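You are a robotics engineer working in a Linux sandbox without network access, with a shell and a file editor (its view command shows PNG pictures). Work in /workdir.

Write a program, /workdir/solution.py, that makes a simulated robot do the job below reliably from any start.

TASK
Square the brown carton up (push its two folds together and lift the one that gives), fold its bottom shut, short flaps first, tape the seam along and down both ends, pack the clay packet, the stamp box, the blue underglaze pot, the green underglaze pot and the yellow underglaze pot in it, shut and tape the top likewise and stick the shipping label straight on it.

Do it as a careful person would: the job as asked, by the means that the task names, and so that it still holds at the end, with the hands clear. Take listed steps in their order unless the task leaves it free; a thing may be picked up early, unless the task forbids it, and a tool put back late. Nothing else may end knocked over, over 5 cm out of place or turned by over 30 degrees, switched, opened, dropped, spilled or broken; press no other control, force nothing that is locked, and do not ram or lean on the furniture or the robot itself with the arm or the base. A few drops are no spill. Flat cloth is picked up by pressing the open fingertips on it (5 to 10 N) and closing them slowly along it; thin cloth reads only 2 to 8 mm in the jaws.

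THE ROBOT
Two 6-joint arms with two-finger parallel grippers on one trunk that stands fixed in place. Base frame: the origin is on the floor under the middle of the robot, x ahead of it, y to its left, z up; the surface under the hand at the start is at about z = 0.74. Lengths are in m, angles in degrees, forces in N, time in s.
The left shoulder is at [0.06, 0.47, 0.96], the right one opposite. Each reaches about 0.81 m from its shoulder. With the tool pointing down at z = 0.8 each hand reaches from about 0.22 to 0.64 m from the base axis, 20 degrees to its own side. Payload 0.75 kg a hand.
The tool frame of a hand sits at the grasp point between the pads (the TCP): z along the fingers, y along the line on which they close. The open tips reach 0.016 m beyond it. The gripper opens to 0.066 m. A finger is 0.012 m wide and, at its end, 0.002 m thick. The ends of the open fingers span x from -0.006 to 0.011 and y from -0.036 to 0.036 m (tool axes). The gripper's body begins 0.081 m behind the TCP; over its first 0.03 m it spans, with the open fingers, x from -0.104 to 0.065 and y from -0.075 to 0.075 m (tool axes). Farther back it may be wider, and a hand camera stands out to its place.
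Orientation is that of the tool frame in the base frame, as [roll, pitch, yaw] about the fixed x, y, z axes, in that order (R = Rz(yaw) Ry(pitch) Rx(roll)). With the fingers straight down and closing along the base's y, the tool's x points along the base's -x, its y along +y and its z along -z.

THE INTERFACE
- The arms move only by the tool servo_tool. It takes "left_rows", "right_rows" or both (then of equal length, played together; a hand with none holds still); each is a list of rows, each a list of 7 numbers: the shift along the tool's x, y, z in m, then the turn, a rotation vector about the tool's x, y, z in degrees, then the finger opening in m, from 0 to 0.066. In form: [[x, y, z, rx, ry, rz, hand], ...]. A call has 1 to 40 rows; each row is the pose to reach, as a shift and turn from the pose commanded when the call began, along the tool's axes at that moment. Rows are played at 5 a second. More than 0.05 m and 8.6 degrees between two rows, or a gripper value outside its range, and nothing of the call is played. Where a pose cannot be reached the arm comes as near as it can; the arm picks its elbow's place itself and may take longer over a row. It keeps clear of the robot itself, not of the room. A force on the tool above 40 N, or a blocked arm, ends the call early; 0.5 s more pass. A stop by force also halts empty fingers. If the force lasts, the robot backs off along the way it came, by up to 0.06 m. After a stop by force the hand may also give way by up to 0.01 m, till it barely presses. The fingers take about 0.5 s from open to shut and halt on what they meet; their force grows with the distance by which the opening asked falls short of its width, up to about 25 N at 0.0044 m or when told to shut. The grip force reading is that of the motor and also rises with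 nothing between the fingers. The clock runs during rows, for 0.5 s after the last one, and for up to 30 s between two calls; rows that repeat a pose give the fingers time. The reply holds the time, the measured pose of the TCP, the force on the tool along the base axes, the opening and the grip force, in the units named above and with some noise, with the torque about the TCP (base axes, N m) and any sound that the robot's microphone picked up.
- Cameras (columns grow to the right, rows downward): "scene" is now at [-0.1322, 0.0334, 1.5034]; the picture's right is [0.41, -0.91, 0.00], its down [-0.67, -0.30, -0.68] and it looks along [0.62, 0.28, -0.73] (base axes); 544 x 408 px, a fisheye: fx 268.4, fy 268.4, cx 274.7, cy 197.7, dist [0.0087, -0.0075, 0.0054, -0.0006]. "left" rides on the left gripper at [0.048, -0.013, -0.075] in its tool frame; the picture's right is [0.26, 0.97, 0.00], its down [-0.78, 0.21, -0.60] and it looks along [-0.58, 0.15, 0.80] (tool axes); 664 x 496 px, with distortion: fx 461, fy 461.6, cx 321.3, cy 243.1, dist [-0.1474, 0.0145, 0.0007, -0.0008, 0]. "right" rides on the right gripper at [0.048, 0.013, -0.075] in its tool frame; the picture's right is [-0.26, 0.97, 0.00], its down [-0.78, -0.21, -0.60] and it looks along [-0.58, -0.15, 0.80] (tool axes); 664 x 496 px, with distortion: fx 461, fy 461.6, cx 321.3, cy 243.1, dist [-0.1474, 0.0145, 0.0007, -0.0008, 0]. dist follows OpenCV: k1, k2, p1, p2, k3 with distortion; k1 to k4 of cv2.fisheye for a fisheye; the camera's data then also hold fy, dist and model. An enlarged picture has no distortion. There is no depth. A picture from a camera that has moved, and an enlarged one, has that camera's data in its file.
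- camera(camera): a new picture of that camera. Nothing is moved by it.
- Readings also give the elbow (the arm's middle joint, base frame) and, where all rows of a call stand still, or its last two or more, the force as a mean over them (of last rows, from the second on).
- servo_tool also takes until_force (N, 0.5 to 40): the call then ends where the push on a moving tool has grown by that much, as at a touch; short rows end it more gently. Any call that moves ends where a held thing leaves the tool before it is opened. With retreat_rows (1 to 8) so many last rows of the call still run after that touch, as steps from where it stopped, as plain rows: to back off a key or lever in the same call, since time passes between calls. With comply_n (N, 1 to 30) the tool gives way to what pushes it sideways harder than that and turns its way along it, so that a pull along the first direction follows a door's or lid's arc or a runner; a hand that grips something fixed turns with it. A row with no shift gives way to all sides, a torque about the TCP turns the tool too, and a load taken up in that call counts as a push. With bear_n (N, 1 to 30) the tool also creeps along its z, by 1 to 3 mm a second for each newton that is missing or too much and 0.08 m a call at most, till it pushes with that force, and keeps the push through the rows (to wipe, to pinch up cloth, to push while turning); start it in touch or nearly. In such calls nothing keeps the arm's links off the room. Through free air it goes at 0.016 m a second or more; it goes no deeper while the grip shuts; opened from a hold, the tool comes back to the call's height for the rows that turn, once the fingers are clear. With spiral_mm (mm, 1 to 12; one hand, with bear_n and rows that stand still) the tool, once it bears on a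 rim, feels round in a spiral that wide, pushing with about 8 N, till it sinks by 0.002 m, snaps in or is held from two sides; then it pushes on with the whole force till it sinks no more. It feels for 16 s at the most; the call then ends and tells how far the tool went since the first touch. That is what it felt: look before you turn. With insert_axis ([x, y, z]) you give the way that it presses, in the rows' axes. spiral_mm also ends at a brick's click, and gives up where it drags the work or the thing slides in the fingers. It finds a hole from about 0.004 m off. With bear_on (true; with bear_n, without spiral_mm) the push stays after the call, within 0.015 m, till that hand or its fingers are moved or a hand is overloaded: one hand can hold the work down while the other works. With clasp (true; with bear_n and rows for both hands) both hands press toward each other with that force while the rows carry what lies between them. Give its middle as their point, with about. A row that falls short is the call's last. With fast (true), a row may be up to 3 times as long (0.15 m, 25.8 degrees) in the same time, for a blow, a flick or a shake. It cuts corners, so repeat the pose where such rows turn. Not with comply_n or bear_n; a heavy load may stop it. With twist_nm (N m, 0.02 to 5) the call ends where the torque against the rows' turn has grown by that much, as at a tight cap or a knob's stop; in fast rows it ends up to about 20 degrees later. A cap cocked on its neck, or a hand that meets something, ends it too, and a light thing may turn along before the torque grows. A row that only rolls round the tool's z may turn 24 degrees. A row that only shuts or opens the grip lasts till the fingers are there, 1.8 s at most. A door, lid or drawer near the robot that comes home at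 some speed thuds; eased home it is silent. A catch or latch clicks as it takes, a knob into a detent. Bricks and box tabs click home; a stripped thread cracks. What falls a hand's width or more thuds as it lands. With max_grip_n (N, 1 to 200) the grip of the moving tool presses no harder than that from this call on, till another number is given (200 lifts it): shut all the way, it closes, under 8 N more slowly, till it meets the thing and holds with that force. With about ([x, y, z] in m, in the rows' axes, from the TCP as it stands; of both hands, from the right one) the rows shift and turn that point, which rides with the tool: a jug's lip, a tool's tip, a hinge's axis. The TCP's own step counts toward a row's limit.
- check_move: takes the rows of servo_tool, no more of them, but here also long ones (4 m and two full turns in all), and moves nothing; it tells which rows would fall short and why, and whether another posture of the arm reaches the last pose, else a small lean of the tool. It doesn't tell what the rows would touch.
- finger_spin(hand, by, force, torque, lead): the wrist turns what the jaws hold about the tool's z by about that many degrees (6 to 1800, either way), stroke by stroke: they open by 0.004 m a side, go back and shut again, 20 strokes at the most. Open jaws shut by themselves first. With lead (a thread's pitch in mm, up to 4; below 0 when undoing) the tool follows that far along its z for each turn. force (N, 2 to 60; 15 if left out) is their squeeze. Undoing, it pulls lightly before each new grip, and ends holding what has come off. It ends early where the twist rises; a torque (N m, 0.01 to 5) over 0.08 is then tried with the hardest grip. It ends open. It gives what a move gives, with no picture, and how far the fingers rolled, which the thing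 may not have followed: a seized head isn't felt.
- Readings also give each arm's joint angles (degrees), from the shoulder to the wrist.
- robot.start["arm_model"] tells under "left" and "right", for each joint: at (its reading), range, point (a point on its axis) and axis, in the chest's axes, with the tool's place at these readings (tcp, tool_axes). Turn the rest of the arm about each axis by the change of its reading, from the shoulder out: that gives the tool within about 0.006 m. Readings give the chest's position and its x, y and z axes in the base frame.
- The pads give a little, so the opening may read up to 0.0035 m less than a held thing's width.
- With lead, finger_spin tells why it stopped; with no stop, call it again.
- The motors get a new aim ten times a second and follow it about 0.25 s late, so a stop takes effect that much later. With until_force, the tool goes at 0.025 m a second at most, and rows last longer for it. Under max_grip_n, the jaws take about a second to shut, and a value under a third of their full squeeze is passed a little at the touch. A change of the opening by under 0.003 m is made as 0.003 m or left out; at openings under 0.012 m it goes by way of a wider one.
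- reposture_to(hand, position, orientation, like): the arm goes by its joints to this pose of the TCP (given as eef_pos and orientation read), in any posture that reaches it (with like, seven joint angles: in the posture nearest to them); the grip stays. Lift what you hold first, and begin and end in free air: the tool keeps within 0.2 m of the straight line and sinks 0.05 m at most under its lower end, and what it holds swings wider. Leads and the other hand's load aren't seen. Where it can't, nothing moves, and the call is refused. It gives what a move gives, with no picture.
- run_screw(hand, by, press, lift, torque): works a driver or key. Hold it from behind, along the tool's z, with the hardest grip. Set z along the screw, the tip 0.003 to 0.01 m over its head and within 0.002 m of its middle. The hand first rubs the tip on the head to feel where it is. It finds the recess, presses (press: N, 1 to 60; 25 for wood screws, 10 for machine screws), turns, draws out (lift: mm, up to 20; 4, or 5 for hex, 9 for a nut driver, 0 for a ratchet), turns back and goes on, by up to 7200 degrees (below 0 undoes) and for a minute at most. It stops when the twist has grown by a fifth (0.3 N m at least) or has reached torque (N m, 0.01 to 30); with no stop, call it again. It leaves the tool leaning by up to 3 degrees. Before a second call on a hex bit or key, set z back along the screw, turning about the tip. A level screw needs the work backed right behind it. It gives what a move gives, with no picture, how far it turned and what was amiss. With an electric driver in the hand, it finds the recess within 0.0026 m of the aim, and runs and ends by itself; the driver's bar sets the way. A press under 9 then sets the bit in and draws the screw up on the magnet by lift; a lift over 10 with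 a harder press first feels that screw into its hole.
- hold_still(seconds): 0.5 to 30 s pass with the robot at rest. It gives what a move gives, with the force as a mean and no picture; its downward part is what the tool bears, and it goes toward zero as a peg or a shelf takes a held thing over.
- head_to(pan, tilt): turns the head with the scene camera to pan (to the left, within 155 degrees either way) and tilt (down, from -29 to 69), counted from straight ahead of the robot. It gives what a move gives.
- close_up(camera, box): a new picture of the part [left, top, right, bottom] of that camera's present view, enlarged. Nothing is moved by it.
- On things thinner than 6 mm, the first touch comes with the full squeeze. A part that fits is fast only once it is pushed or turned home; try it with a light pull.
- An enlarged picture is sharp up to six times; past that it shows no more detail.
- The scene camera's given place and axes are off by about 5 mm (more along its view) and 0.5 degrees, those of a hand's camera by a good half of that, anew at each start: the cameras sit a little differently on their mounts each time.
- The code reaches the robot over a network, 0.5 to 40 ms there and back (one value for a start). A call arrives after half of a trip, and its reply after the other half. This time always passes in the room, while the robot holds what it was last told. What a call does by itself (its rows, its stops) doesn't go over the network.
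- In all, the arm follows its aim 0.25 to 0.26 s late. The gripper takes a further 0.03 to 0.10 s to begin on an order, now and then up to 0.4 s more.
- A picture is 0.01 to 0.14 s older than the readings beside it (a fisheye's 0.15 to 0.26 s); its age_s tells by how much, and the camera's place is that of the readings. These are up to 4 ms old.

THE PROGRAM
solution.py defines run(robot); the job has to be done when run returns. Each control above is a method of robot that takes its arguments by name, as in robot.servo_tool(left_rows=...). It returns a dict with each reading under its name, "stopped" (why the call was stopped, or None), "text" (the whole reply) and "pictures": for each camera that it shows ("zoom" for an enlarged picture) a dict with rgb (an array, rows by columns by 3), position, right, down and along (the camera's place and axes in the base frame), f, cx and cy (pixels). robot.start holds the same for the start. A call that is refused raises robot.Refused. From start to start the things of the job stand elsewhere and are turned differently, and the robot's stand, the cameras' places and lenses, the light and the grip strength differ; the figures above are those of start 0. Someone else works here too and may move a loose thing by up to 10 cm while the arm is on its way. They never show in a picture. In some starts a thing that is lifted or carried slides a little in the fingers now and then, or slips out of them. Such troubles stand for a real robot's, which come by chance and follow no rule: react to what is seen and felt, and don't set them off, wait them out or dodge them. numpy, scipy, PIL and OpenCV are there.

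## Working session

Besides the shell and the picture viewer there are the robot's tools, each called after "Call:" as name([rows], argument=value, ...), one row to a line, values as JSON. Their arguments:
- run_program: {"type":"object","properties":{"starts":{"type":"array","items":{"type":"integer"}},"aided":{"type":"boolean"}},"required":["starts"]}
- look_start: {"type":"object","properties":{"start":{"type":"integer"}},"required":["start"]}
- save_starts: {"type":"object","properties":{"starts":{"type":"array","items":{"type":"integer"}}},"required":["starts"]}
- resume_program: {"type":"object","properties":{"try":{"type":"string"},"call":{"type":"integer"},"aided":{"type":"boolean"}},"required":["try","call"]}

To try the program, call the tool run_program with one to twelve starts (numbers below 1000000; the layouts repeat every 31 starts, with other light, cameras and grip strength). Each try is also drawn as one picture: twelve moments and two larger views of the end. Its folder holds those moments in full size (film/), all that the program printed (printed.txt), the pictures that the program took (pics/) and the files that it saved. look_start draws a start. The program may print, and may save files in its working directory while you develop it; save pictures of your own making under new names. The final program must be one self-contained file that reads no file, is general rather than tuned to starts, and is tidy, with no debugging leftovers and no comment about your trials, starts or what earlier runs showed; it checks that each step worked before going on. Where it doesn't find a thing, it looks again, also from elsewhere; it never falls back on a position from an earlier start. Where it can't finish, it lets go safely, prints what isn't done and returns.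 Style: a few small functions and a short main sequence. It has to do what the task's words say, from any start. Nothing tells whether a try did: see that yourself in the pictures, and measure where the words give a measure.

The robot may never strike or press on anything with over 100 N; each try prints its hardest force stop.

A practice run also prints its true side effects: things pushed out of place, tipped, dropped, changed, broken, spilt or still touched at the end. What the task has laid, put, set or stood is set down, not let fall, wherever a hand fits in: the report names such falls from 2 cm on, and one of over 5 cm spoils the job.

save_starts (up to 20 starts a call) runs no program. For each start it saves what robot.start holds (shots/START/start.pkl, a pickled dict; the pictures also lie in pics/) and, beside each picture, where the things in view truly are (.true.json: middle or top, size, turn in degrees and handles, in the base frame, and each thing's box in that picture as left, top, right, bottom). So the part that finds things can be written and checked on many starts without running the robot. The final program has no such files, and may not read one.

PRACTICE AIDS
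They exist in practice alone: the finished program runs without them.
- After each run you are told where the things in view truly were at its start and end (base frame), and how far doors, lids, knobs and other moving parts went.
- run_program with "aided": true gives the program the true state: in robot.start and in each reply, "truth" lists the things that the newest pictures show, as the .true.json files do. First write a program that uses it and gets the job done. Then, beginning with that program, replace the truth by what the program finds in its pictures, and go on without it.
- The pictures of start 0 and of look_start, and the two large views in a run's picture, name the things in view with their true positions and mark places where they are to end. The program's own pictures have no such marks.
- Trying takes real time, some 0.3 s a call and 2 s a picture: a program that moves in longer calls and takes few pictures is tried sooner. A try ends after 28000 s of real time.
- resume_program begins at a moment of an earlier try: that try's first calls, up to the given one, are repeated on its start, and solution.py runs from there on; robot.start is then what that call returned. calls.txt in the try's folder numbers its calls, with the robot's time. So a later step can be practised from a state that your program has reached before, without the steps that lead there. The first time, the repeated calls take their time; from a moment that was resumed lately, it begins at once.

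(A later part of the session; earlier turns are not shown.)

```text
truly, at the end (base frame, m): brown carton middle [0.43, -0.045, 0.797], turned -39.0 degrees; yellow underglaze pot middle [0.374, -0.095, 0.766], turned -26.0 degrees; shipping label middle [0.404, -0.089, 0.855], turned -129.0 degrees; middle mould piece middle [0.485, 0.613, 0.779], turned -98.0 degrees; middle mould piece middle [0.55, 0.528, 0.779], turned -85.0 degrees; red tape gun middle [0.526, -0.492, 0.769], turned 10.0 degrees; brown carton back top flap middle [0.362, -0.139, 0.853], turned to 90.3 degrees (shut 90.0, open 0.0); brown carton back wall middle [0.338, -0.168, 0.797], turned to 92.3 degrees (shut 90.0, open 0.0); brown carton right top flap middle [0.441, -0.154, 0.848], turned to 91.0 degrees (shut 90.0, open 0.0); red wedge middle [0.475, 0.736, 0.797], turned -90.0 degrees; brown carton right wall middle [0.471, -0.178, 0.797], turned to 87.7 degrees (shut 90.0, open 0.0); pressure block middle [0.595, 0.615, 0.775], turned -86.0 degrees
truly, parts that move: brown carton front bottom flap turns from 90 (shut) to 0 (open) degrees: 0 at the start, -33.1 to 90.5 on the way, 90 at the end; brown carton left bottom flap turns from 90 (shut) to 0 (open) degrees: 0 at the start, -3.6 to 155.7 on the way, 89.7 at the end; brown carton back bottom flap turns from 90 (shut) to 0 (open) degrees: 0 at the start, -32.5 to 90.5 on the way, 90 at the end; brown carton left wall turns from 90 (shut) to 0 (open) degrees: 2 at the start, 2 to 135 on the way, 87.7 at the end; brown carton back wall turns from 90 (shut) to 0 (open) degrees: 178 at the start, 45 to 178 on the way, 92.3 at the end; brown carton left top flap turns from 90 (shut) to 0 (open) degrees: 0 at the start, -84.9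 to 156.4 on the way, 94.2 at the end; brown carton front top flap turns from 90 (shut) to 0 (open) degrees: 0 at the start, -124.9 to 90.4 on the way, 90.4 at the end; brown carton right bottom flap turns from 90 (shut) to 0 (open) degrees: -0 at the start, -0 to 159.5 on the way, 89.7 at the end

start 1077: the program ran to its end; ended at 1505 s after 754 calls; force stops 0; side effects: none; picture: runs/150_start1077/film.png
truly, at the start (base frame, m): brown carton middle [0.332, -0.165, 0.742], turned -82.0 degrees; clay packet middle [0.482, 0.134, 0.759], turned -74.0 degrees; brown carton inside top [0.282, -0.172, 0.818], turned -82.0 degrees; stamp box middle [0.467, 0.013, 0.756], turned 73.0 degrees; blue underglaze pot middle [0.363, 0.248, 0.763], turned -43.0 degrees; green underglaze pot middle [0.362, 0.067, 0.763], turned 76.0 degrees; yellow underglaze pot middle [0.292, -0.002, 0.763], turned -66.0 degrees; shipping label middle [0.616, 0.06, 0.815], turned -92.0 degrees; brown carton left wall middle [0.327, -0.13, 0.748], turned to 2.0 degrees (shut 90.0, open 0.0); brown carton left bottom flap middle [0.238, -0.142, 0.748], turned to 0.0 degrees (shut 90.0, open 0.0); brown carton left top flap middle [0.416, -0.118, 0.748], turned to 0.0 degrees (shut 90.0, open 0.0); brown carton front bottom flap middle [0.239, -0.178, 0.742], turned to 0.0 degrees (shut 90.0, open 0.0); brown carton front top flap middle [0.424, -0.152, 0.742], turned to 0.0 degrees (shut 90.0, open 0.0); brown carton back wall middle [0.352, -0.313, 0.751], turned to 178.0 degrees (shut 90.0, open 0.0); brown carton back bottom flap middle [0.259, -0.326, 0.751], turned to 0.0 degrees (shut 90.0, open 0.0); brown carton back top flap middle [0.445, -0.301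, 0.751], turned to 0.0 degrees (shut 90.0, open 0.0)
truly, at the end (base frame, m): brown carton middle [0.422, -0.049, 0.797], turned -37.0 degrees; yellow underglaze pot middle [0.364, -0.101, 0.768], turned -12.0 degrees; shipping label middle [0.394, -0.091, 0.855], turned -128.0 degrees; middle mould piece middle [0.435, 0.564, 0.779], turned -98.0 degrees; middle mould piece middle [0.5, 0.479, 0.779], turned -85.0 degrees; red wedge middle [0.425, 0.686, 0.797], turned -90.0 degrees; red tape gun middle [0.5, -0.516, 0.769], turned 5.0 degrees; pressure block middle [0.545, 0.565, 0.775], turned -86.0 degrees; brown carton back top flap middle [0.357, -0.145, 0.853], turned to 90.3 degrees (shut 90.0, open 0.0); brown carton back wall middle [0.334, -0.175, 0.797], turned to 92.3 degrees (shut 90.0, open 0.0); brown carton right top flap middle [0.436, -0.158, 0.849], turned to 90.9 degrees (shut 90.0, open 0.0); slip funnel middle [0.425, 0.737, 0.769], turned -90.0 degrees; brown carton right wall middle [0.467, -0.18, 0.797], turned to 87.7 degrees (shut 90.0, open 0.0)
truly, parts that move: brown carton left wall turns from 90 (shut) to 0 (open) degrees: 2 at the start, 2 to 135 on the way, 87.7 at the end; brown carton left bottom flap turns from 90 (shut) to 0 (open) degrees: 0 at the start, -1.4 to 153.2 on the way, 89.7 at the end; brown carton left top flap turns from 90 (shut) to 0 (open) degrees: 0 at the start, -84.4 to 156.3 on the way, 94.2 at the end; brown carton front bottom flap turns from 90 (shut) to 0 (open) degrees: 0 at the start, -30.3 to 90.4 on the way, 90 at the end; brown carton front top flap turns from 90 (shut) to 0 (open) degrees: 0 at the start, -123.2 to 90.5 on the way, 90.4 at the end; brown carton back wall turns from 90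 (shut) to 0 (open) degrees: 178 at the start, 45 to 178 on the way, 92.3 at the end; brown carton back bottom flap turns from 90 (shut) to 0 (open) degrees: 0 at the start, -30.7 to 90.5 on the way, 90 at the end; brown carton back top flap turns from 90 (shut) to 0 (open) degrees: 0 at the start, -29.9 to 90.4 on the way, 90.3 at the end

start 1104: the program ran to its end; ended at 1162 s after 555 calls; force stops 0; side effects: none; picture: runs/150_start1104/film.png
truly, at the start (base frame, m): brown carton middle [0.431, -0.054, 0.742], turned -74.0 degrees; clay packet middle [0.379, 0.195, 0.759], turned 174.0 degrees; brown carton inside top [0.384, -0.068, 0.818], turned -74.0 degrees; stamp box middle [0.465, 0.266, 0.756], turned -179.0 degrees; blue underglaze pot middle [0.504, 0.118, 0.763], turned 15.0 degrees; green underglaze pot middle [0.357, 0.296, 0.763], turned -151.0 degrees; yellow underglaze pot middle [0.305, 0.144, 0.763], turned -18.0 degrees; shipping label middle [0.624, 0.114, 0.815], turned -66.0 degrees; brown carton left bottom flap middle [0.335, -0.046, 0.748], turned to 0.0 degrees (shut 90.0, open 0.0); brown carton front bottom flap middle [0.341, -0.081, 0.742], turned to 0.0 degrees (shut 90.0, open 0.0); brown carton left wall middle [0.422, -0.021, 0.748], turned to 2.0 degrees (shut 90.0, open 0.0); brown carton back bottom flap middle [0.383, -0.225, 0.751], turned to 0.0 degrees (shut 90.0, open 0.0); brown carton back wall middle [0.473, -0.198, 0.751], turned to 178.0 degrees (shut 90.0, open 0.0); brown carton left top flap middle [0.508, 0.004, 0.748], turned to 0.0 degrees (shut 90.0, open 0.0); brown carton front top flap middle [0.521, -0.028, 0.742], turned to 0.0 degrees (shut 90.0, open 0.0); brown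 carton back top flap middle [0.563, -0.172, 0.751], turned to 0.0 degrees (shut 90.0, open 0.0)
truly, at the end (base frame, m): brown carton middle [0.434, -0.045, 0.797], turned -39.0 degrees; yellow underglaze pot middle [0.377, -0.092, 0.768], turned 31.0 degrees; shipping label middle [0.413, -0.081, 0.855], turned -129.0 degrees; middle mould piece middle [0.435, 0.614, 0.779], turned -98.0 degrees; middle mould piece middle [0.5, 0.529, 0.779], turned -85.0 degrees; red tape gun middle [0.527, -0.525, 0.769], turned 16.0 degrees; red wedge middle [0.425, 0.736, 0.797], turned -90.0 degrees; brown carton back top flap middle [0.366, -0.139, 0.853], turned to 90.3 degrees (shut 90.0, open 0.0); brown carton back wall middle [0.343, -0.169, 0.797], turned to 92.6 degrees (shut 90.0, open 0.0); pressure block middle [0.545, 0.615, 0.775], turned -86.0 degrees; brown carton right top flap middle [0.445, -0.154, 0.849], turned to 90.8 degrees (shut 90.0, open 0.0); brown carton right wall middle [0.475, -0.177, 0.797], turned to 87.4 degrees (shut 90.0, open 0.0)
truly, parts that move: brown carton left bottom flap turns from 90 (shut) to 0 (open) degrees: 0 at the start, -1.5 to 153.6 on the way, 89.7 at the end; brown carton front bottom flap turns from 90 (shut) to 0 (open) degrees: 0 at the start, -32.7 to 90.6 on the way, 90 at the end; brown carton left wall turns from 90 (shut) to 0 (open) degrees: 2 at the start, 2 to 135 on the way, 87.4 at the end; brown carton back bottom flap turns from 90 (shut) to 0 (open) degrees: 0 at the start, -32.6 to 90.5 on the way, 90 at the end; brown carton back wall turns from 90 (shut) to 0 (open) degrees: 178 at the start, 45 to 178 on the way, 92.6 at the end; brown carton left top flap turns from 90 (shut) to 0 (open) degrees: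 0 at the start, -85.5 to 156.2 on the way, 94.1 at the end; brown carton front top flap turns from 90 (shut) to 0 (open) degrees: 0 at the start, -128.7 to 90.4 on the way, 90.4 at the end; brown carton back top flap turns from 90 (shut) to 0 (open) degrees: 0 at the start, -31.8 to 90.6 on the way, 90.3 at the end

start 1090: the program ran to its end; ended at 1467 s after 712 calls; force stops 0; side effects: none; picture: runs/150_start1090/film.png
truly, at the start (base frame, m): brown carton middle [0.388, -0.106, 0.742], turned -81.0 degrees; clay packet middle [0.54, 0.319, 0.759], turned -61.0 degrees; brown carton inside top [0.339, -0.114, 0.818], turned -81.0 degrees; stamp box middle [0.465, 0.139, 0.756], turned -99.0 degrees; blue underglaze pot middle [0.369, 0.176, 0.763], turned -87.0 degrees; green underglaze pot middle [0.318, 0.311, 0.763], turned 55.0 degrees; yellow underglaze pot middle [0.404, 0.058, 0.763], turned -6.0 degrees; shipping label middle [0.574, 0.175, 0.815], turned -92.0 degrees; brown carton left wall middle [0.382, -0.071, 0.748], turned to 2.0 degrees (shut 90.0, open 0.0); brown carton left bottom flap middle [0.294, -0.086, 0.748], turned to 0.0 degrees (shut 90.0, open 0.0); brown carton front bottom flap middle [0.295, -0.121, 0.742], turned to 0.0 degrees (shut 90.0, open 0.0); brown carton left top flap middle [0.471, -0.057, 0.748], turned to 0.0 degrees (shut 90.0, open 0.0); brown carton front top flap middle [0.481, -0.091, 0.742], turned to 0.0 degrees (shut 90.0, open 0.0); brown carton back wall middle [0.412, -0.254, 0.751], turned to 178.0 degrees (shut 90.0, open 0.0); brown carton back bottom flap middle [0.32, -0.269, 0.751], turned to 0.0 degrees (shut 90.0, open 0.0); label feeder middle [0.6, 0.174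, 0.777], turned -92.0 degrees
truly, at the end (base frame, m): brown carton middle [0.442, -0.05, 0.797], turned -40.0 degrees; yellow underglaze pot middle [0.384, -0.095, 0.768], turned 45.0 degrees; shipping label middle [0.414, -0.095, 0.855], turned -130.0 degrees; red tape gun middle [0.454, -0.477, 0.769], turned 9.0 degrees; middle mould piece middle [0.5, 0.579, 0.779], turned -85.0 degrees; middle mould piece middle [0.435, 0.664, 0.779], turned -98.0 degrees; brown carton back top flap middle [0.373, -0.143, 0.853], turned to 90.1 degrees (shut 90.0, open 0.0); brown carton back wall middle [0.349, -0.173, 0.797], turned to 92.5 degrees (shut 90.0, open 0.0); brown carton right top flap middle [0.451, -0.16, 0.849], turned to 90.4 degrees (shut 90.0, open 0.0); pressure block middle [0.545, 0.665, 0.775], turned -86.0 degrees; red wedge middle [0.425, 0.786, 0.797], turned -90.0 degrees; brown carton right wall middle [0.482, -0.183, 0.797], turned to 87.5 degrees (shut 90.0, open 0.0)
truly, parts that move: brown carton left wall turns from 90 (shut) to 0 (open) degrees: 2 at the start, 2 to 135 on the way, 87.5 at the end; brown carton left bottom flap turns from 90 (shut) to 0 (open) degrees: 0 at the start, -1.7 to 154.5 on the way, 89.7 at the end; brown carton front bottom flap turns from 90 (shut) to 0 (open) degrees: 0 at the start, -32.9 to 90.5 on the way, 90 at the end; brown carton left top flap turns from 90 (shut) to 0 (open) degrees: 0 at the start, -84.5 to 155.1 on the way, 93.6 at the end; brown carton front top flap turns from 90 (shut) to 0 (open) degrees: 0 at the start, -118.5 to 90.4 on the way, 90.4 at the end; brown carton back wall turns from 90 (shut) to 0 (open) degrees: 178 at the start, 45 to 178 on the way, 92.5 at the end; brown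 carton back bottom flap turns from 90 (shut) to 0 (open) degrees: 0 at the start, -32.6 to 90.5 on the way, 90 at the end; brown carton back top flap turns from 90 (shut) to 0 (open) degrees: 0 at the start, -33 to 90.4 on the way, 90.1 at the end

start 1113: the program ran to its end; ended at 1303 s after 637 calls; force stops 0; side effects: none; picture: runs/150_start1113/film.png
truly, at the start (base frame, m): brown carton middle [0.526, -0.205, 0.742], turned -90.0 degrees; clay packet middle [0.319, 0.145, 0.759], turned -176.0 degrees; brown carton inside top [0.476, -0.205, 0.818], turned -90.0 degrees; stamp box middle [0.408, 0.108, 0.756], turned -24.0 degrees; blue underglaze pot middle [0.326, -0.006, 0.763], turned 50.0 degrees; green underglaze pot middle [0.505, 0.125, 0.763], turned 15.0 degrees; yellow underglaze pot middle [0.336, -0.183, 0.763], turned 122.0 degrees; shipping label middle [0.612, 0.079, 0.815], turned -104.0 degrees; brown carton front bottom flap middle [0.432, -0.205, 0.742], turned to 0.0 degrees (shut 90.0, open 0.0); brown carton back bottom flap middle [0.433, -0.355, 0.751], turned to 0.0 degrees (shut 90.0, open 0.0); brown carton left bottom flap middle [0.435, -0.17, 0.748], turned to 0.0 degrees (shut 90.0, open 0.0); brown carton back wall middle [0.527, -0.355, 0.751], turned to 178.0 degrees (shut 90.0, open 0.0); brown carton left wall middle [0.525, -0.169, 0.748], turned to 2.0 degrees (shut 90.0, open 0.0); brown carton front top flap middle [0.619, -0.204, 0.742], turned to 0.0 degrees (shut 90.0, open 0.0); brown carton back top flap middle [0.621, -0.354, 0.751], turned to 0.0 degrees (shut 90.0, open 0.0); brown carton left top flap middle [0.615, -0.169, 0.748], turned to 0.0 degrees (shut 90.0, open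 0.0)
truly, at the end (base frame, m): brown carton middle [0.432, -0.05, 0.797], turned -39.0 degrees; yellow underglaze pot middle [0.373, -0.097, 0.768], turned 172.0 degrees; shipping label middle [0.407, -0.094, 0.855], turned -130.0 degrees; middle mould piece middle [0.435, 0.514, 0.779], turned -98.0 degrees; red wedge middle [0.425, 0.636, 0.797], turned -90.0 degrees; middle mould piece middle [0.5, 0.429, 0.779], turned -85.0 degrees; red tape gun middle [0.495, -0.567, 0.769], turned 21.0 degrees; pressure block middle [0.545, 0.515, 0.775], turned -86.0 degrees; slip funnel middle [0.425, 0.687, 0.769], turned -90.0 degrees; brown carton back top flap middle [0.363, -0.143, 0.853], turned to 90.3 degrees (shut 90.0, open 0.0); brown carton back wall middle [0.339, -0.172, 0.797], turned to 92.0 degrees (shut 90.0, open 0.0); brown carton right top flap middle [0.442, -0.159, 0.848], turned to 91.3 degrees (shut 90.0, open 0.0); slip funnel middle [0.425, 0.733, 0.769], turned -90.0 degrees; brown carton right wall middle [0.472, -0.182, 0.797], turned to 88.0 degrees (shut 90.0, open 0.0); funnel stand middle [0.425, 0.733, 0.751], turned -90.0 degrees
truly, parts that move: brown carton front bottom flap turns from 90 (shut) to 0 (open) degrees: 0 at the start, -32.6 to 90.9 on the way, 90 at the end; brown carton back bottom flap turns from 90 (shut) to 0 (open) degrees: 0 at the start, -32.2 to 90.5 on the way, 90 at the end; brown carton left bottom flap turns from 90 (shut) to 0 (open) degrees: 0 at the start, -3.3 to 154.2 on the way, 89.7 at the end; brown carton back wall turns from 90 (shut) to 0 (open) degrees: 178 at the start, 45 to 178 on the way, 92 at the end; brown carton left wall turns from 90 (shut) to 0 (open) degrees: 2 at the start,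 2 to 135 on the way, 88 at the end; brown carton front top flap turns from 90 (shut) to 0 (open) degrees: 0 at the start, -124.4 to 90.5 on the way, 90.4 at the end; brown carton back top flap turns from 90 (shut) to 0 (open) degrees: 0 at the start, -29.4 to 90.7 on the way, 90.3 at the end; brown carton left top flap turns from 90 (shut) to 0 (open) degrees: 0 at the start, -85.8 to 156.4 on the way, 94.4 at the end

start 1081: the program ran to its end; ended at 1165 s after 566 calls; force stops 0; side effects: none; picture: runs/150_start1081/film.png
truly, at the start (base frame, m): brown carton middle [0.475, -0.103, 0.742], turned -90.0 degrees; clay packet middle [0.563, 0.27, 0.759], turned -24.0 degrees; brown carton inside top [0.425, -0.103, 0.818], turned -90.0 degrees; stamp box middle [0.509, 0.12, 0.756], turned 61.0 degrees; blue underglaze pot middle [0.313, 0.274, 0.763], turned 174.0 degrees; green underglaze pot middle [0.47, 0.254, 0.763], turned 130.0 degrees; yellow underglaze pot middle [0.382, 0.046, 0.763], turned -95.0 degrees; shipping label middle [0.635, 0.142, 0.815], turned -90.0 degrees; brown carton front bottom flap middle [0.381, -0.103, 0.742], turned to 0.0 degrees (shut 90.0, open 0.0); brown carton back bottom flap middle [0.381, -0.253, 0.751], turned to 0.0 degrees (shut 90.0, open 0.0); brown carton left bottom flap middle [0.385, -0.068, 0.748], turned to 0.0 degrees (shut 90.0, open 0.0); brown carton back wall middle [0.475, -0.253, 0.751], turned to 178.0 degrees (shut 90.0, open 0.0); brown carton left wall middle [0.475, -0.068, 0.748], turned to 2.0 degrees (shut 90.0, open 0.0); brown carton front top flap middle [0.569, -0.103, 0.742], turned to 0.0 degrees (shut 90.0, open 0.0); brown carton left top flap middle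 [0.565, -0.068, 0.748], turned to 0.0 degrees (shut 90.0, open 0.0); brown carton back top flap middle [0.569, -0.253, 0.751], turned to 0.0 degrees (shut 90.0, open 0.0)
truly, at the end (base frame, m): brown carton middle [0.431, -0.033, 0.797], turned -40.0 degrees; yellow underglaze pot middle [0.369, -0.08, 0.768], turned -43.0 degrees; shipping label middle [0.408, -0.074, 0.855], turned -129.0 degrees; middle mould piece middle [0.485, 0.613, 0.779], turned -98.0 degrees; red tape gun middle [0.527, -0.487, 0.769], turned 11.0 degrees; middle mould piece middle [0.55, 0.528, 0.779], turned -85.0 degrees; brown carton back top flap middle [0.361, -0.125, 0.853], turned to 90.3 degrees (shut 90.0, open 0.0); brown carton right top flap middle [0.44, -0.142, 0.849], turned to 90.9 degrees (shut 90.0, open 0.0); brown carton back wall middle [0.337, -0.155, 0.797], turned to 92.3 degrees (shut 90.0, open 0.0); red wedge middle [0.475, 0.736, 0.797], turned -90.0 degrees; brown carton right wall middle [0.47, -0.166, 0.797], turned to 87.7 degrees (shut 90.0, open 0.0)
truly, parts that move: brown carton front bottom flap turns from 90 (shut) to 0 (open) degrees: 0 at the start, -31.8 to 90.6 on the way, 90 at the end; brown carton back bottom flap turns from 90 (shut) to 0 (open) degrees: 0 at the start, -33.7 to 90.5 on the way, 90 at the end; brown carton left bottom flap turns from 90 (shut) to 0 (open) degrees: 0 at the start, -2.4 to 154.5 on the way, 89.7 at the end; brown carton back wall turns from 90 (shut) to 0 (open) degrees: 178 at the start, 45 to 178 on the way, 92.3 at the end; brown carton left wall turns from 90 (shut) to 0 (open) degrees: 2 at the start, 2 to 135 on the way, 87.7 at the end; brown carton front top flap turns from 90 (shut) to 0 (open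) degrees: 0 at the start, -126.8 to 90.5 on the way, 90.4 at the end; brown carton left top flap turns from 90 (shut) to 0 (open) degrees: 0 at the start, -84.8 to 156.5 on the way, 94.3 at the end; brown carton back top flap turns from 90 (shut) to 0 (open) degrees: 0 at the start, -31.2 to 90.6 on the way, 90.3 at the end
```

```bash
cd /workdir; python3 dev/s.py 150 | sed 's/#[a-z0-9]*:[0-9]* //g' | cut -c1-700; echo; awk '/## open/,0' runs/150_start86/log.txt | cut -c1-200 | head -70
```

```text
150_start1021 c31/35 c32/33 f f t33 o94 t91 bbb b bb g [True] b w16,16,16,16 b (0.001) bbbb bbbbb bb b bb g [True] b w13,13,13,12 bb stuck -3,28 -0.0 0.72; 
150_start1027 c35/35 c33/34 f f t35 o98 t91 bbb b bb g [True] b w20,19,19,19 b (0.003) bbbb bbbbb bb b bb g [True] b w16,17,16,16 bb stuck -3,27 0.4 0.84; 
150_start1077 c33/34 c34/35 f f f t36 o97 t92 bbb b bb g [True] b w18,16,16,15 b (0.004) bbbb b !364 thud stopped in row 9 (left hand): t; b !379 thud stopped in row 5 (left hand): t; bbbb bb b bb g !no IK 504 right 3 530,-528,950 d 0.538 persist>seal>tape>t; [False] bb g [False] bb g [False] b w14,14,13,14 bb stuck 2,27 -0.4 0.84; 
150_start1081 c28/33 c29/34 f f t37 o93 t92 bbb b bb g [True] b w14,14,14,14 b (-0.003) bbbb bbbbb bb b bb g [True] b w14,14,14,14 bb stuck -4,31 1.2 0.69; 
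150_start1090 c31/32 c34/34 f f t39 o96 t92 bbb b bb g [True] b w19,10,1,0 b g [True] b w18,6,0,1 b (0.009) bb g [True] b w18,17,17,17 b (0.008) bbbb bbbbb bb b bb g [True] b w17,17,17,17 bb stuck -3,25 -0.4 0.84; 
150_start1094 c33/33 c32/33 f f t34 o91 o97 t92 bbbb b bb g [True] b w20,18,18,17 b (-0.007) bbbb bbbbb bb b bb g [True] b w17,17,17,17 bb stuck 4,39 -0.4 0.57; 
150_start1104 c32/35 c35/35 f f t36 o100 t92 bbb b bb g [True] b w17,16,16,16 b (0.0) bbbb bbbbb bb b bb g [True] b w15,14,14,14 bb stuck -2,36 -0.0 0.84; 
150_start1113 c32/34 c26/30 f f t35 o96 t91 bbb b bb g again the tape has not taken hold; !no IK 228 right 4 602,-295,1091 d 0.606 persist>seal>tape>; [False] bb (0.003) bbb g [True] b w25,24,24,23 b (0.001) bbbb bbbbb bb b bb g [True] b w21,21,20,20 bb stuck -3,28 -1.6 0.67; 
150_start129 c31/33 c34/35 f f t39 o97 t92 bbb b bb g [True] b w19,18,19,18 b (0.011) bbbb bbbbb bb b bb g [True] b w16,16,16,17 bb stuck -3,25 -0.4 0.84; 
150_start130 c33/34 c35/35 f f t39 o97 t92 bbb b bb g [True] b w15,15,15,14 b (0.005) bbbb bbbbb bb b bb g [True] b w13,13,13,13 bb stuck -1,28 -0.4 0.82; 
150_start34 c25/33 c29/34 f f t35 o95 t92 bbb b bb g [True] b w17,16,16,15 b (0.005) bbbb b !346 lift>gets_through l the held thing left the to; bbbb bb b bb g [True] b w16,15,15,15 b !546 take_label>gets_through l the held thing left the to; b stuck 0,29 0.4 0.84; 
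150_start86 c34/35 c33/34 f f t38 !133 overfold>gets_through l the force on the tool pass; BLOCKED 133; t39 !140 overfold>gets_through l the force on the tool pass; BLOCKED 140; t38 !147 overfold>gets_through l the force on the tool pass; FAILURE an arm met something on its way [main, 2392, persist, 2235, open_carton, 1216, overfold, 1195, move, 300]; 

## open 108
111 flat 120,-49,0 -73
   felt 3,3
119 flat -1,6,0 -88
   touch L p348,114,759 e-1,0,2 r0,0,0 f-10,13,18 w0 q43,34,110,46,29,2 | R p365,-328,760 e2,1,2 r0,0,0 f-7,-4,16 w50 q5,28,130,62,40,-143 |
   slid L p348,83,759 e-2,-6,0 r0,0,0 f-5,8,4 w0 q46,36,104,41,29,9 | R p364,-303,760 e2,2,0 r0,0,0 f-3,-5,4 w50 q10,28,130,65,38,-141 |
130 tube 348,-24,740 -87,38 err -7,-1 0,5
   ! 133 persist>open_carton>overfold>gets_through stopped in row 10 (left hand): the force on the tool passed its limit at 40 N (the readings are from after the stop); the commanded pose is now the m
133 L p348,106,760 e0,0,0 r0,0,0 f2,-2,-1 w0 q42,34,112,64,27,-14 | R p359,-239,838 e0,0,0 r0,0,0 f1,0,-1 w30 q16,19,129,71,48,-45 |
BLOCKED 133
137 tube 349,-22,740 -87,39 err -7,0 0,5
   ! 140 persist>open_carton>overfold>gets_through stopped in row 9 (left hand): the force on the tool passed its limit at 40 N (the readings are from after the stop); the commanded pose is now the me
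140 L p346,111,760 e0,0,0 r0,0,0 f2,-3,0 w0 q42,33,114,66,26,-17 | R p358,-235,840 e0,0,0 r0,0,0 f1,0,0 w30 q16,19,128,70,48,-44 |
BLOCKED 140
144 tube 349,-16,740 -87,38 err -7,-1 0,4
   ! 147 persist>open_carton>overfold>gets_through stopped in row 8 (left hand): the force on the tool passed its limit at 42 N (the readings are from after the stop); the commanded pose is now the me
147 L p343,118,759 e0,0,0 r0,0,0 f3,-4,2 w0 q41,33,115,68,26,-20 | R p359,-228,838 e0,0,0 r0,0,0 f0,0,-1 w30 q18,19,128,71,48,-44 |
FAILURE an arm met something on its way [('main', 2392), ('persist', 2235), ('open_carton', 1216), ('overfold', 1195), ('move', 300)]
```

```bash
cd /workdir; cat dev/p2_flat.py
```

```text
# ---------------------------------------------------------------- the lying carton

def together(steps):
    return {arm: [step[arm] for step in steps] for arm in steps[0]}


def on_flat(flat, spot):
    return level(flat.p + rot(Z, flat.yaw) @ spot, FLAT.points[0, 2])


def slide_flat(bot, flat, goal, spots):
    """Press the fingertips on {arm: spot of the carton} and slide it to goal."""
    shift, turn, felt = goal.p - flat.p, goal.yaw - flat.yaw, dict.fromkeys(spots, 0.0)

    def way(arm, share, force, rise):
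        at, midway = (on_flat(Place(flat.p + (shift + np.clip(shift / 2, -0.008, 0.008)) * k, flat.yaw + turn * k), spots[arm]) for k in (share, 0.5))
        R = rot(Z, turn * (share - 0.5)) @ frame(-Z, x=level(arm.shoulder - midway))
        return arm.touch(at + Z * (rise + felt[arm]), R, 0.04 / len(spots), -Z * force)

    def ways(share, force, rise=0.0):
        return {arm: way(arm, share, force, rise) for arm in spots}

    bot.swing(ways(0, 0, 0.14))
    bot.fly(ways(0, 0, 0.025))
    bot.move(ways(0, 4), 0.05)
    felt.update({arm: np.clip(arm.p[2] - arm.goal.p[2], -0.002, 0.003) for arm in spots})
    log('   felt', mm(felt.values()))
    bot.move(together([ways(share, 8) for share in np.linspace(0, 1, 9)]), 0.07)
    bot.fly(together([ways(1, 0), ways(1, 0, 0.14)]))


def pressing_spots(bench, goal):
    """A spot at each end of the flat carton; where that is too far, its middle for the right hand."""
    def effort(arm, spot):
        points = [on_flat(at, spot) for at in (bench.flat, goal)]
        return max(abs(norm((p - arm.shoulder)[:2]) - 0.38) + (p[0] < bench.near + 0.02) for p in points)

    spots = {arm: min((vec(-x * arm.sign, y, 0) for x, y in product((0.14, 0.1), (-0.08, 0, 0.08))), key=partial(effort, arm))
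             for arm in bench.bot.arms}
    return spots if max(effort(*choice) for choice in spots.items()) < 0.29 else {bench.bot.right: ZERO}


def bring_flat_in(bot, bench):
    """Slide the flat carton to where both hands reach its folds, clear of the feeder and the tape gun."""
    x = max(bench.near + 0.035, np.clip(bench.label.p[0] - 0.225, 0.33, max(0.38, bench.near + 0.07)))
    hub, handle = (bench.gun.p + rot(Z, bench.gun.yaw) @ part for part in (HUB, HANDLE))
    goal = Place(vec(x, max(-0.13, hub[1] + 0.34, handle[1] + 0.29), TABLE), -90)
    for _ in range(5):
        bot.rest(*bot.arms)
        flat = bench.see_flat()
        log(bot.n, 'flat', mm(flat.p - goal.p), round(flat.yaw))
        if abs(flat.p - goal.p)[0] < 0.01 and abs(flat.p - goal.p)[1] < 0.025 and abs(flat.yaw - goal.yaw) < 7:
            return
        slide_flat(bot, flat, goal, pressing_spots(bench, goal))
    raise Failure('the flat carton cannot be slid into place')


class Folds:
    """Both hands on the lying carton: the left one stops the left fold, the right one takes the right fold round."""

    def __init__(self, bot, tube):
        self.left, self.right, self.u = bot.left, bot.right, heading(tube.yaw)
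        self.stop, self.foot = tube.p - self.u * 0.113 + Z * 0.002, tube.p + self.u * LENGTH / 2 + Z * BOARD

    def wall(self, angle, radius=WIDTH):
        return (self.u * cos(angle) + Z * sin(angle)) * radius

    def side_by_side(self, angle, push):
        R = frame(sloped(-self.u, 54), x=-Z)
        return at_tip(self.foot + self.wall(angle) + R @ X * 0.006, R, 0.05, push)

    def astride(self, angle, push):
        """The fold in the jaws, which open as it does."""
        slope, opening = np.interp(angle, (84, 100, 135), (42, 56, 68)), np.interp(angle, (42, 60, 88, 100), (0.03, 0.04, 0.056, OPEN))
        R, steep = frame(sloped(-self.u, slope), x=np.cross(self.u, Z)), max(angle, slope)
        depth = opening * cos(slope) / sin(steep) - BOARD / np.tan(np.radians(steep / 2))
        tip = self.foot + self.wall(angle) - self.wall(steep, depth) + self.wall(steep - 90, BOARD)
        return at_tip(tip, R, opening, push, across=-opening / 2 * np.sign(R[2, 1]))

    def ways(self, hold, angle, force=0, down=0, out=0, up=0):
        along = unit(self.u * LENGTH + self.wall(angle))
        R = frame(sloped(self.u, np.interp(angle, (11, 43, 85), (65, 58, 43))), x=np.cross(self.u, Z))
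        ways = {self.left: at_tip(self.stop, R, 0, self.u * force - Z * min(3, max(down, force / 6))), self.right: hold(angle, -along * force - Z * down)}
        return {arm: way._replace(p=way.p - self.u * out * arm.sign + Z * up) for arm, way in ways.items()}

    def felt(self, direction):
        """Take over from the hands where the flat carton's folds are in that direction."""
        missed = [direction * ((arm.p - way.p) @ direction) for arm, way in self.ways(self.side_by_side, 2).items()]
        self.stop, self.foot = self.stop + missed[0], self.foot + missed[1]


def lift_fold(bot, folds):
    """Push the folds together, with the fingertips on the table, and lift the right one."""
    ways = partial(folds.ways, folds.side_by_side)
    bot.swing(ways(2, out=0.03, up=0.12))
    bot.fly(ways(2, out=0.025, up=0.025), 0.1)
    bot.gets_through(ways(2, 0, 1.5, out=0.025), 0.03)
    log('   touch', *bot.arms)
    folds.felt(Z)
    bot.move(together([ways(2, out=0.025, up=0.001), ways(2, out=0.004, up=0.001), ways(2, 7, 1)]), 0.04)
    log('   slid', *bot.arms)
    folds.felt(folds.u)
    bot.move(ways(2, 18, 2), 0.04)
    bot.move(together([ways(*pose) for pose in ((7, 18), (13, 16), (25, 11), (45, 7), (62, 5), (82, 4))]), 0.05)
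    bot.call('hold_still', seconds=2)
    bot.fly(together([ways(60, out=0.04, up=0.01), ways(60, out=0.07, up=0.13)]), 0.1)


def push_past_square(bot, folds, tube):
    """The right hand goes on till the carton is seen to lean over; only then may the left one leave it."""
    for _ in range(4):
        bot.move(folds.ways(folds.astride, 96, 4, 7), 0.05)
        seen = find_tube(bot.zoom(tube.p + folds.u * 0.02, 0.26), tube._replace(angle=94), vec(0.005, 0.008, 2, 5))
        log('   over', seen and (mm(seen.p - tube.p), ii(seen[1:]))); bot.angles()
        if not seen or seen.angle > 91:
            return
        folds.foot = folds.foot - folds.u * 0.0026 * min(97 - seen.angle, 12)
    raise Blocked('the carton does not fold over')


def overfold(bot, tube):
    """Take the lifted fold and press the carton over as far as it goes, so that it springs back to square."""
    (left, right), folds, start = bot.arms, Folds(bot, tube), tube.angle
    ways = partial(folds.ways, folds.astride)

    def wide(pose):
        return {left: pose[left], right: pose[right]._replace(grip=OPEN)}

    bot.swing(wide(ways(start, out=0.04, up=0.13)))
    bot.fly(wide(ways(start, out=0.035, up=0.02)), 0.1)
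    bot.move(together([{left: ways(start, out=0.015)[left], right: wide(ways(start))[right]}] + [ways(start, force) for force in (0, 1, 2, 3)]), 0.04)
    bot.move(together([ways(angle, 4, 2 * (angle > 84)) for angle in (*np.linspace(start, 60, 4), 70, 80, 88)]), 0.05)
    push_past_square(bot, folds, tube)
    bot.move({left: ways(96, out=0.05)[left], right: folds.astride(99, -folds.u * 2 - Z * 9)}, 0.08)
    onward = [folds.astride(angle, -folds.u * 2 - Z * down) for angle, down in ((101, 8), (110, 5), (122, 3), (135, 3))]
    bot.move({left: ways(96, out=0.15, up=0.1)[left], right: onward}, 0.08)
    bot.move({right: Way(push=-Z * 14)})
    bot.call('hold_still', seconds=5)
    bot.move({right: [folds.astride(angle, -Z * down) for angle, down in ((133, 3), (120, 2), (108, 2), (98, 1))]
              + [wide(ways(98, out=0.02 + gap, up=gap))[right] for gap in (0.015, 0.08)]}, 0.07)


def open_carton(bot, bench):
    """Lift the fold, and fold the carton over till it stays square by itself."""
    for _ in range(8):
        if not bench.tube or bench.tube.angle < 18:
            bring_flat_in(bot, bench)
            bench.tube = Tube(bench.flat.p - heading(bench.flat.yaw) * (WIDTH / 2 + 0.01), bench.flat.yaw, 33)
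            lift_fold(bot, Folds(bot, bench.tube))
            bench.see_tube(vec(0.003, 0.008, 2, 1.5))
        else:
            overfold(bot, bench.tube)
            bench.tube = bench.tube._replace(p=bench.tube.p + heading(bench.tube.yaw) * 0.01, angle=91)
            if bench.see_tube(vec(0.005, 0.008, 2, 3)).angle > 82:
                return
    raise Failure('the carton does not open')


def stand_up(bot, bench):
    """Pinch the upper bottom flap, draw the carton nearer and tip it over its far end, so that it stands bottom up."""
    right, tube, depth = bot.right, bench.tube, WIDTH + 0.005
    ahead, across = heading(tube.yaw + 90), heading(tube.yaw)

    def way(edge, tilt, slope, grip=0, out=ZERO):
        hinge = edge - sloped(ahead, tilt) * 0.187 + sloped(ahead, tilt - 90) * depth
        return Way(hinge - sloped(ahead, slope) * 0.05 + out, frame(sloped(ahead, slope), x=across), grip)

    start = tube.p + ahead * 0.131 + across * WIDTH * cos(tube.angle)
    end = start - ahead * (start[0] + depth / 2 - bench.station(0).top[0] - 0.01)
    before = way(start, 0, 25, OPEN, -sloped(ahead, 25) * 0.06 - Z * 0.035)
    bot.swing({right: before._replace(p=before.p + Z * 0.1)})
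    bot.fly({right: before}, 0.1)
    closing = [(OPEN, 0.018), (0.04, 0.01), (0.02, 0)] + [(0, 0)] * 4
    bot.move({right: [way(start, 0, 25, grip, -Z * down) for grip, down in closing]}, 0.05)
    clear_of_plate = start - ahead * max(0, start[0] - PLATE[0, 0] - 0.26)
    bot.move({right: [way(start, 15, 40), way(clear_of_plate, 28, 52), way(end, 30, 53)]})
    bot.angles()
    bot.move({right: [way(end, tilt, slope, 0, -Z * down) for tilt, slope, down in
                      ((37, 55, 0.007), (45, 57, 0.009), (60, 59, 0.009), (75, 60, 0.006), (90, 60, 0))]})
    bot.move({right: [Way(grip=0.04), Way()]})
    bot.fly({right: right.touch(right.goal.p - right.goal.R @ Z * 0.07, right.goal.R)})
    bench.box = box_at(level(end + ahead * depth / 2, BOTTOM_UP), tube.yaw + 180)
```

```bash
cd /workdir; grep -H "   touch L" runs/1[3-5]?_start*/log.txt | sed -E 's/runs\/([0-9]+_start[0-9]+)\S+ +touch L (\S+) (\S+) \S+ (\S+) .*/\1 \2 \3 \4/' | awk '{split($4,f,","); print f[3],$0}' | sort -rn | awk 'NR<=10||NR%12==0' ; awk '/## open/,/## stand/' runs/132_start86/log.txt | cut -c1-180; cat dev/e*full*.py 2>/dev/null | head -50; ls dev
```

```text
19 149_start1030 p357,157,760 e-2,0,3 f-8,11,19
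18 150_start86 p348,114,759 e-1,0,2 f-10,13,18
16 131_start38 p358,157,758 e-3,0,2 f-9,9,16
14 142_start131 p359,158,758 e-1,-1,2 f-5,8,14
14 130_start29 p370,123,757 e-2,1,0 f-7,9,14
13 134_start93 p417,105,759 e-1,1,3 f-8,8,13
12 150_start34 p367,104,758 e0,-1,2 f-6,8,12
12 150_start130 p354,99,758 e-1,0,1 f-5,8,12
12 142_start139 p392,121,758 e-2,1,2 f-8,9,12
12 132_start74 p388,94,758 e-1,0,1 f-7,8,12
11 138_start122 p379,122,757 e-1,0,1 f-6,8,11
10 131_start51 p338,98,757 e0,-1,0 f-5,8,10
8 149_start1102 p356,97,757 e-1,1,0 f-5,6,8
7 134_start94 p324,150,756 e-1,0,0 f-5,6,7
5 149_start1021 p388,119,756 e-1,0,-1 f-4,3,5
3 149_start133 p381,98,757 e0,-1,0 f-3,2,3
2 131_start36 p344,100,756 e1,0,-1 f-2,3,2
## open 110
113 flat 120,-49,0 -73
   felt 3,3
121 flat 1,1,0 -90
   touch L p355,109,758 e0,-1,1 r0,0,0 f-6,8,10 w0 q43,35,107,44,30,2 | R p358,-335,760 e0,0,2 r0,0,0 f0,-1,2 w50 q4,26,132,64,39,-145 |
   slid L p352,80,758 e-4,-4,1 r0,0,0 f-4,9,3 w0 q46,36,103,40,30,8 | R p358,-306,761 e-1,4,1 r0,0,0 f-2,-6,3 w50 q9,27,132,67,38,-142 |
132 tube 352,-27,740 -89,38 err -7,-1 0,5
   over ('5,3,0', '-88,95')
   T bb=0 bw=84 lb=0 lt=0 lw=96 rb=0 rt=0 rw=96 ('358,-25,743', -87.0, 1) ('308,-28,820', -87.0, None)
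146 tube 356,-34,740 -87,92 err -1,0 0,1
## stand 146
all.py
b.sh
dbg.py
e1.py
e10.py
e11.py
e12.py
e13.py
e14.py
e15.py
e16.py
e17.py
e18.py
e19.py
e2.py
e20.py
e21.py
e22.py
e23.py
e24.py
e25.py
e26.py
e27.py
e28.py
e29.py
e3.py
e4.py
e5.py
e6.py
e60.py
e61.py
e7.py
e8.py
e9.py
f.sh
final.py
fm.py
full.py
gunlib.py
k.sh
l.sh
lib.py
m.py
mock.py
mockx.py
old
p0_base.py
p1_sight.py
p1_true.py
p2_flat.py
p2_moves.py
p3_flaps.py
p4_tape.py
p5_items.py
p6_label.py
p7_main.py
s.py
t.sh
wrap.py
x10.py
x10_ok.py
```

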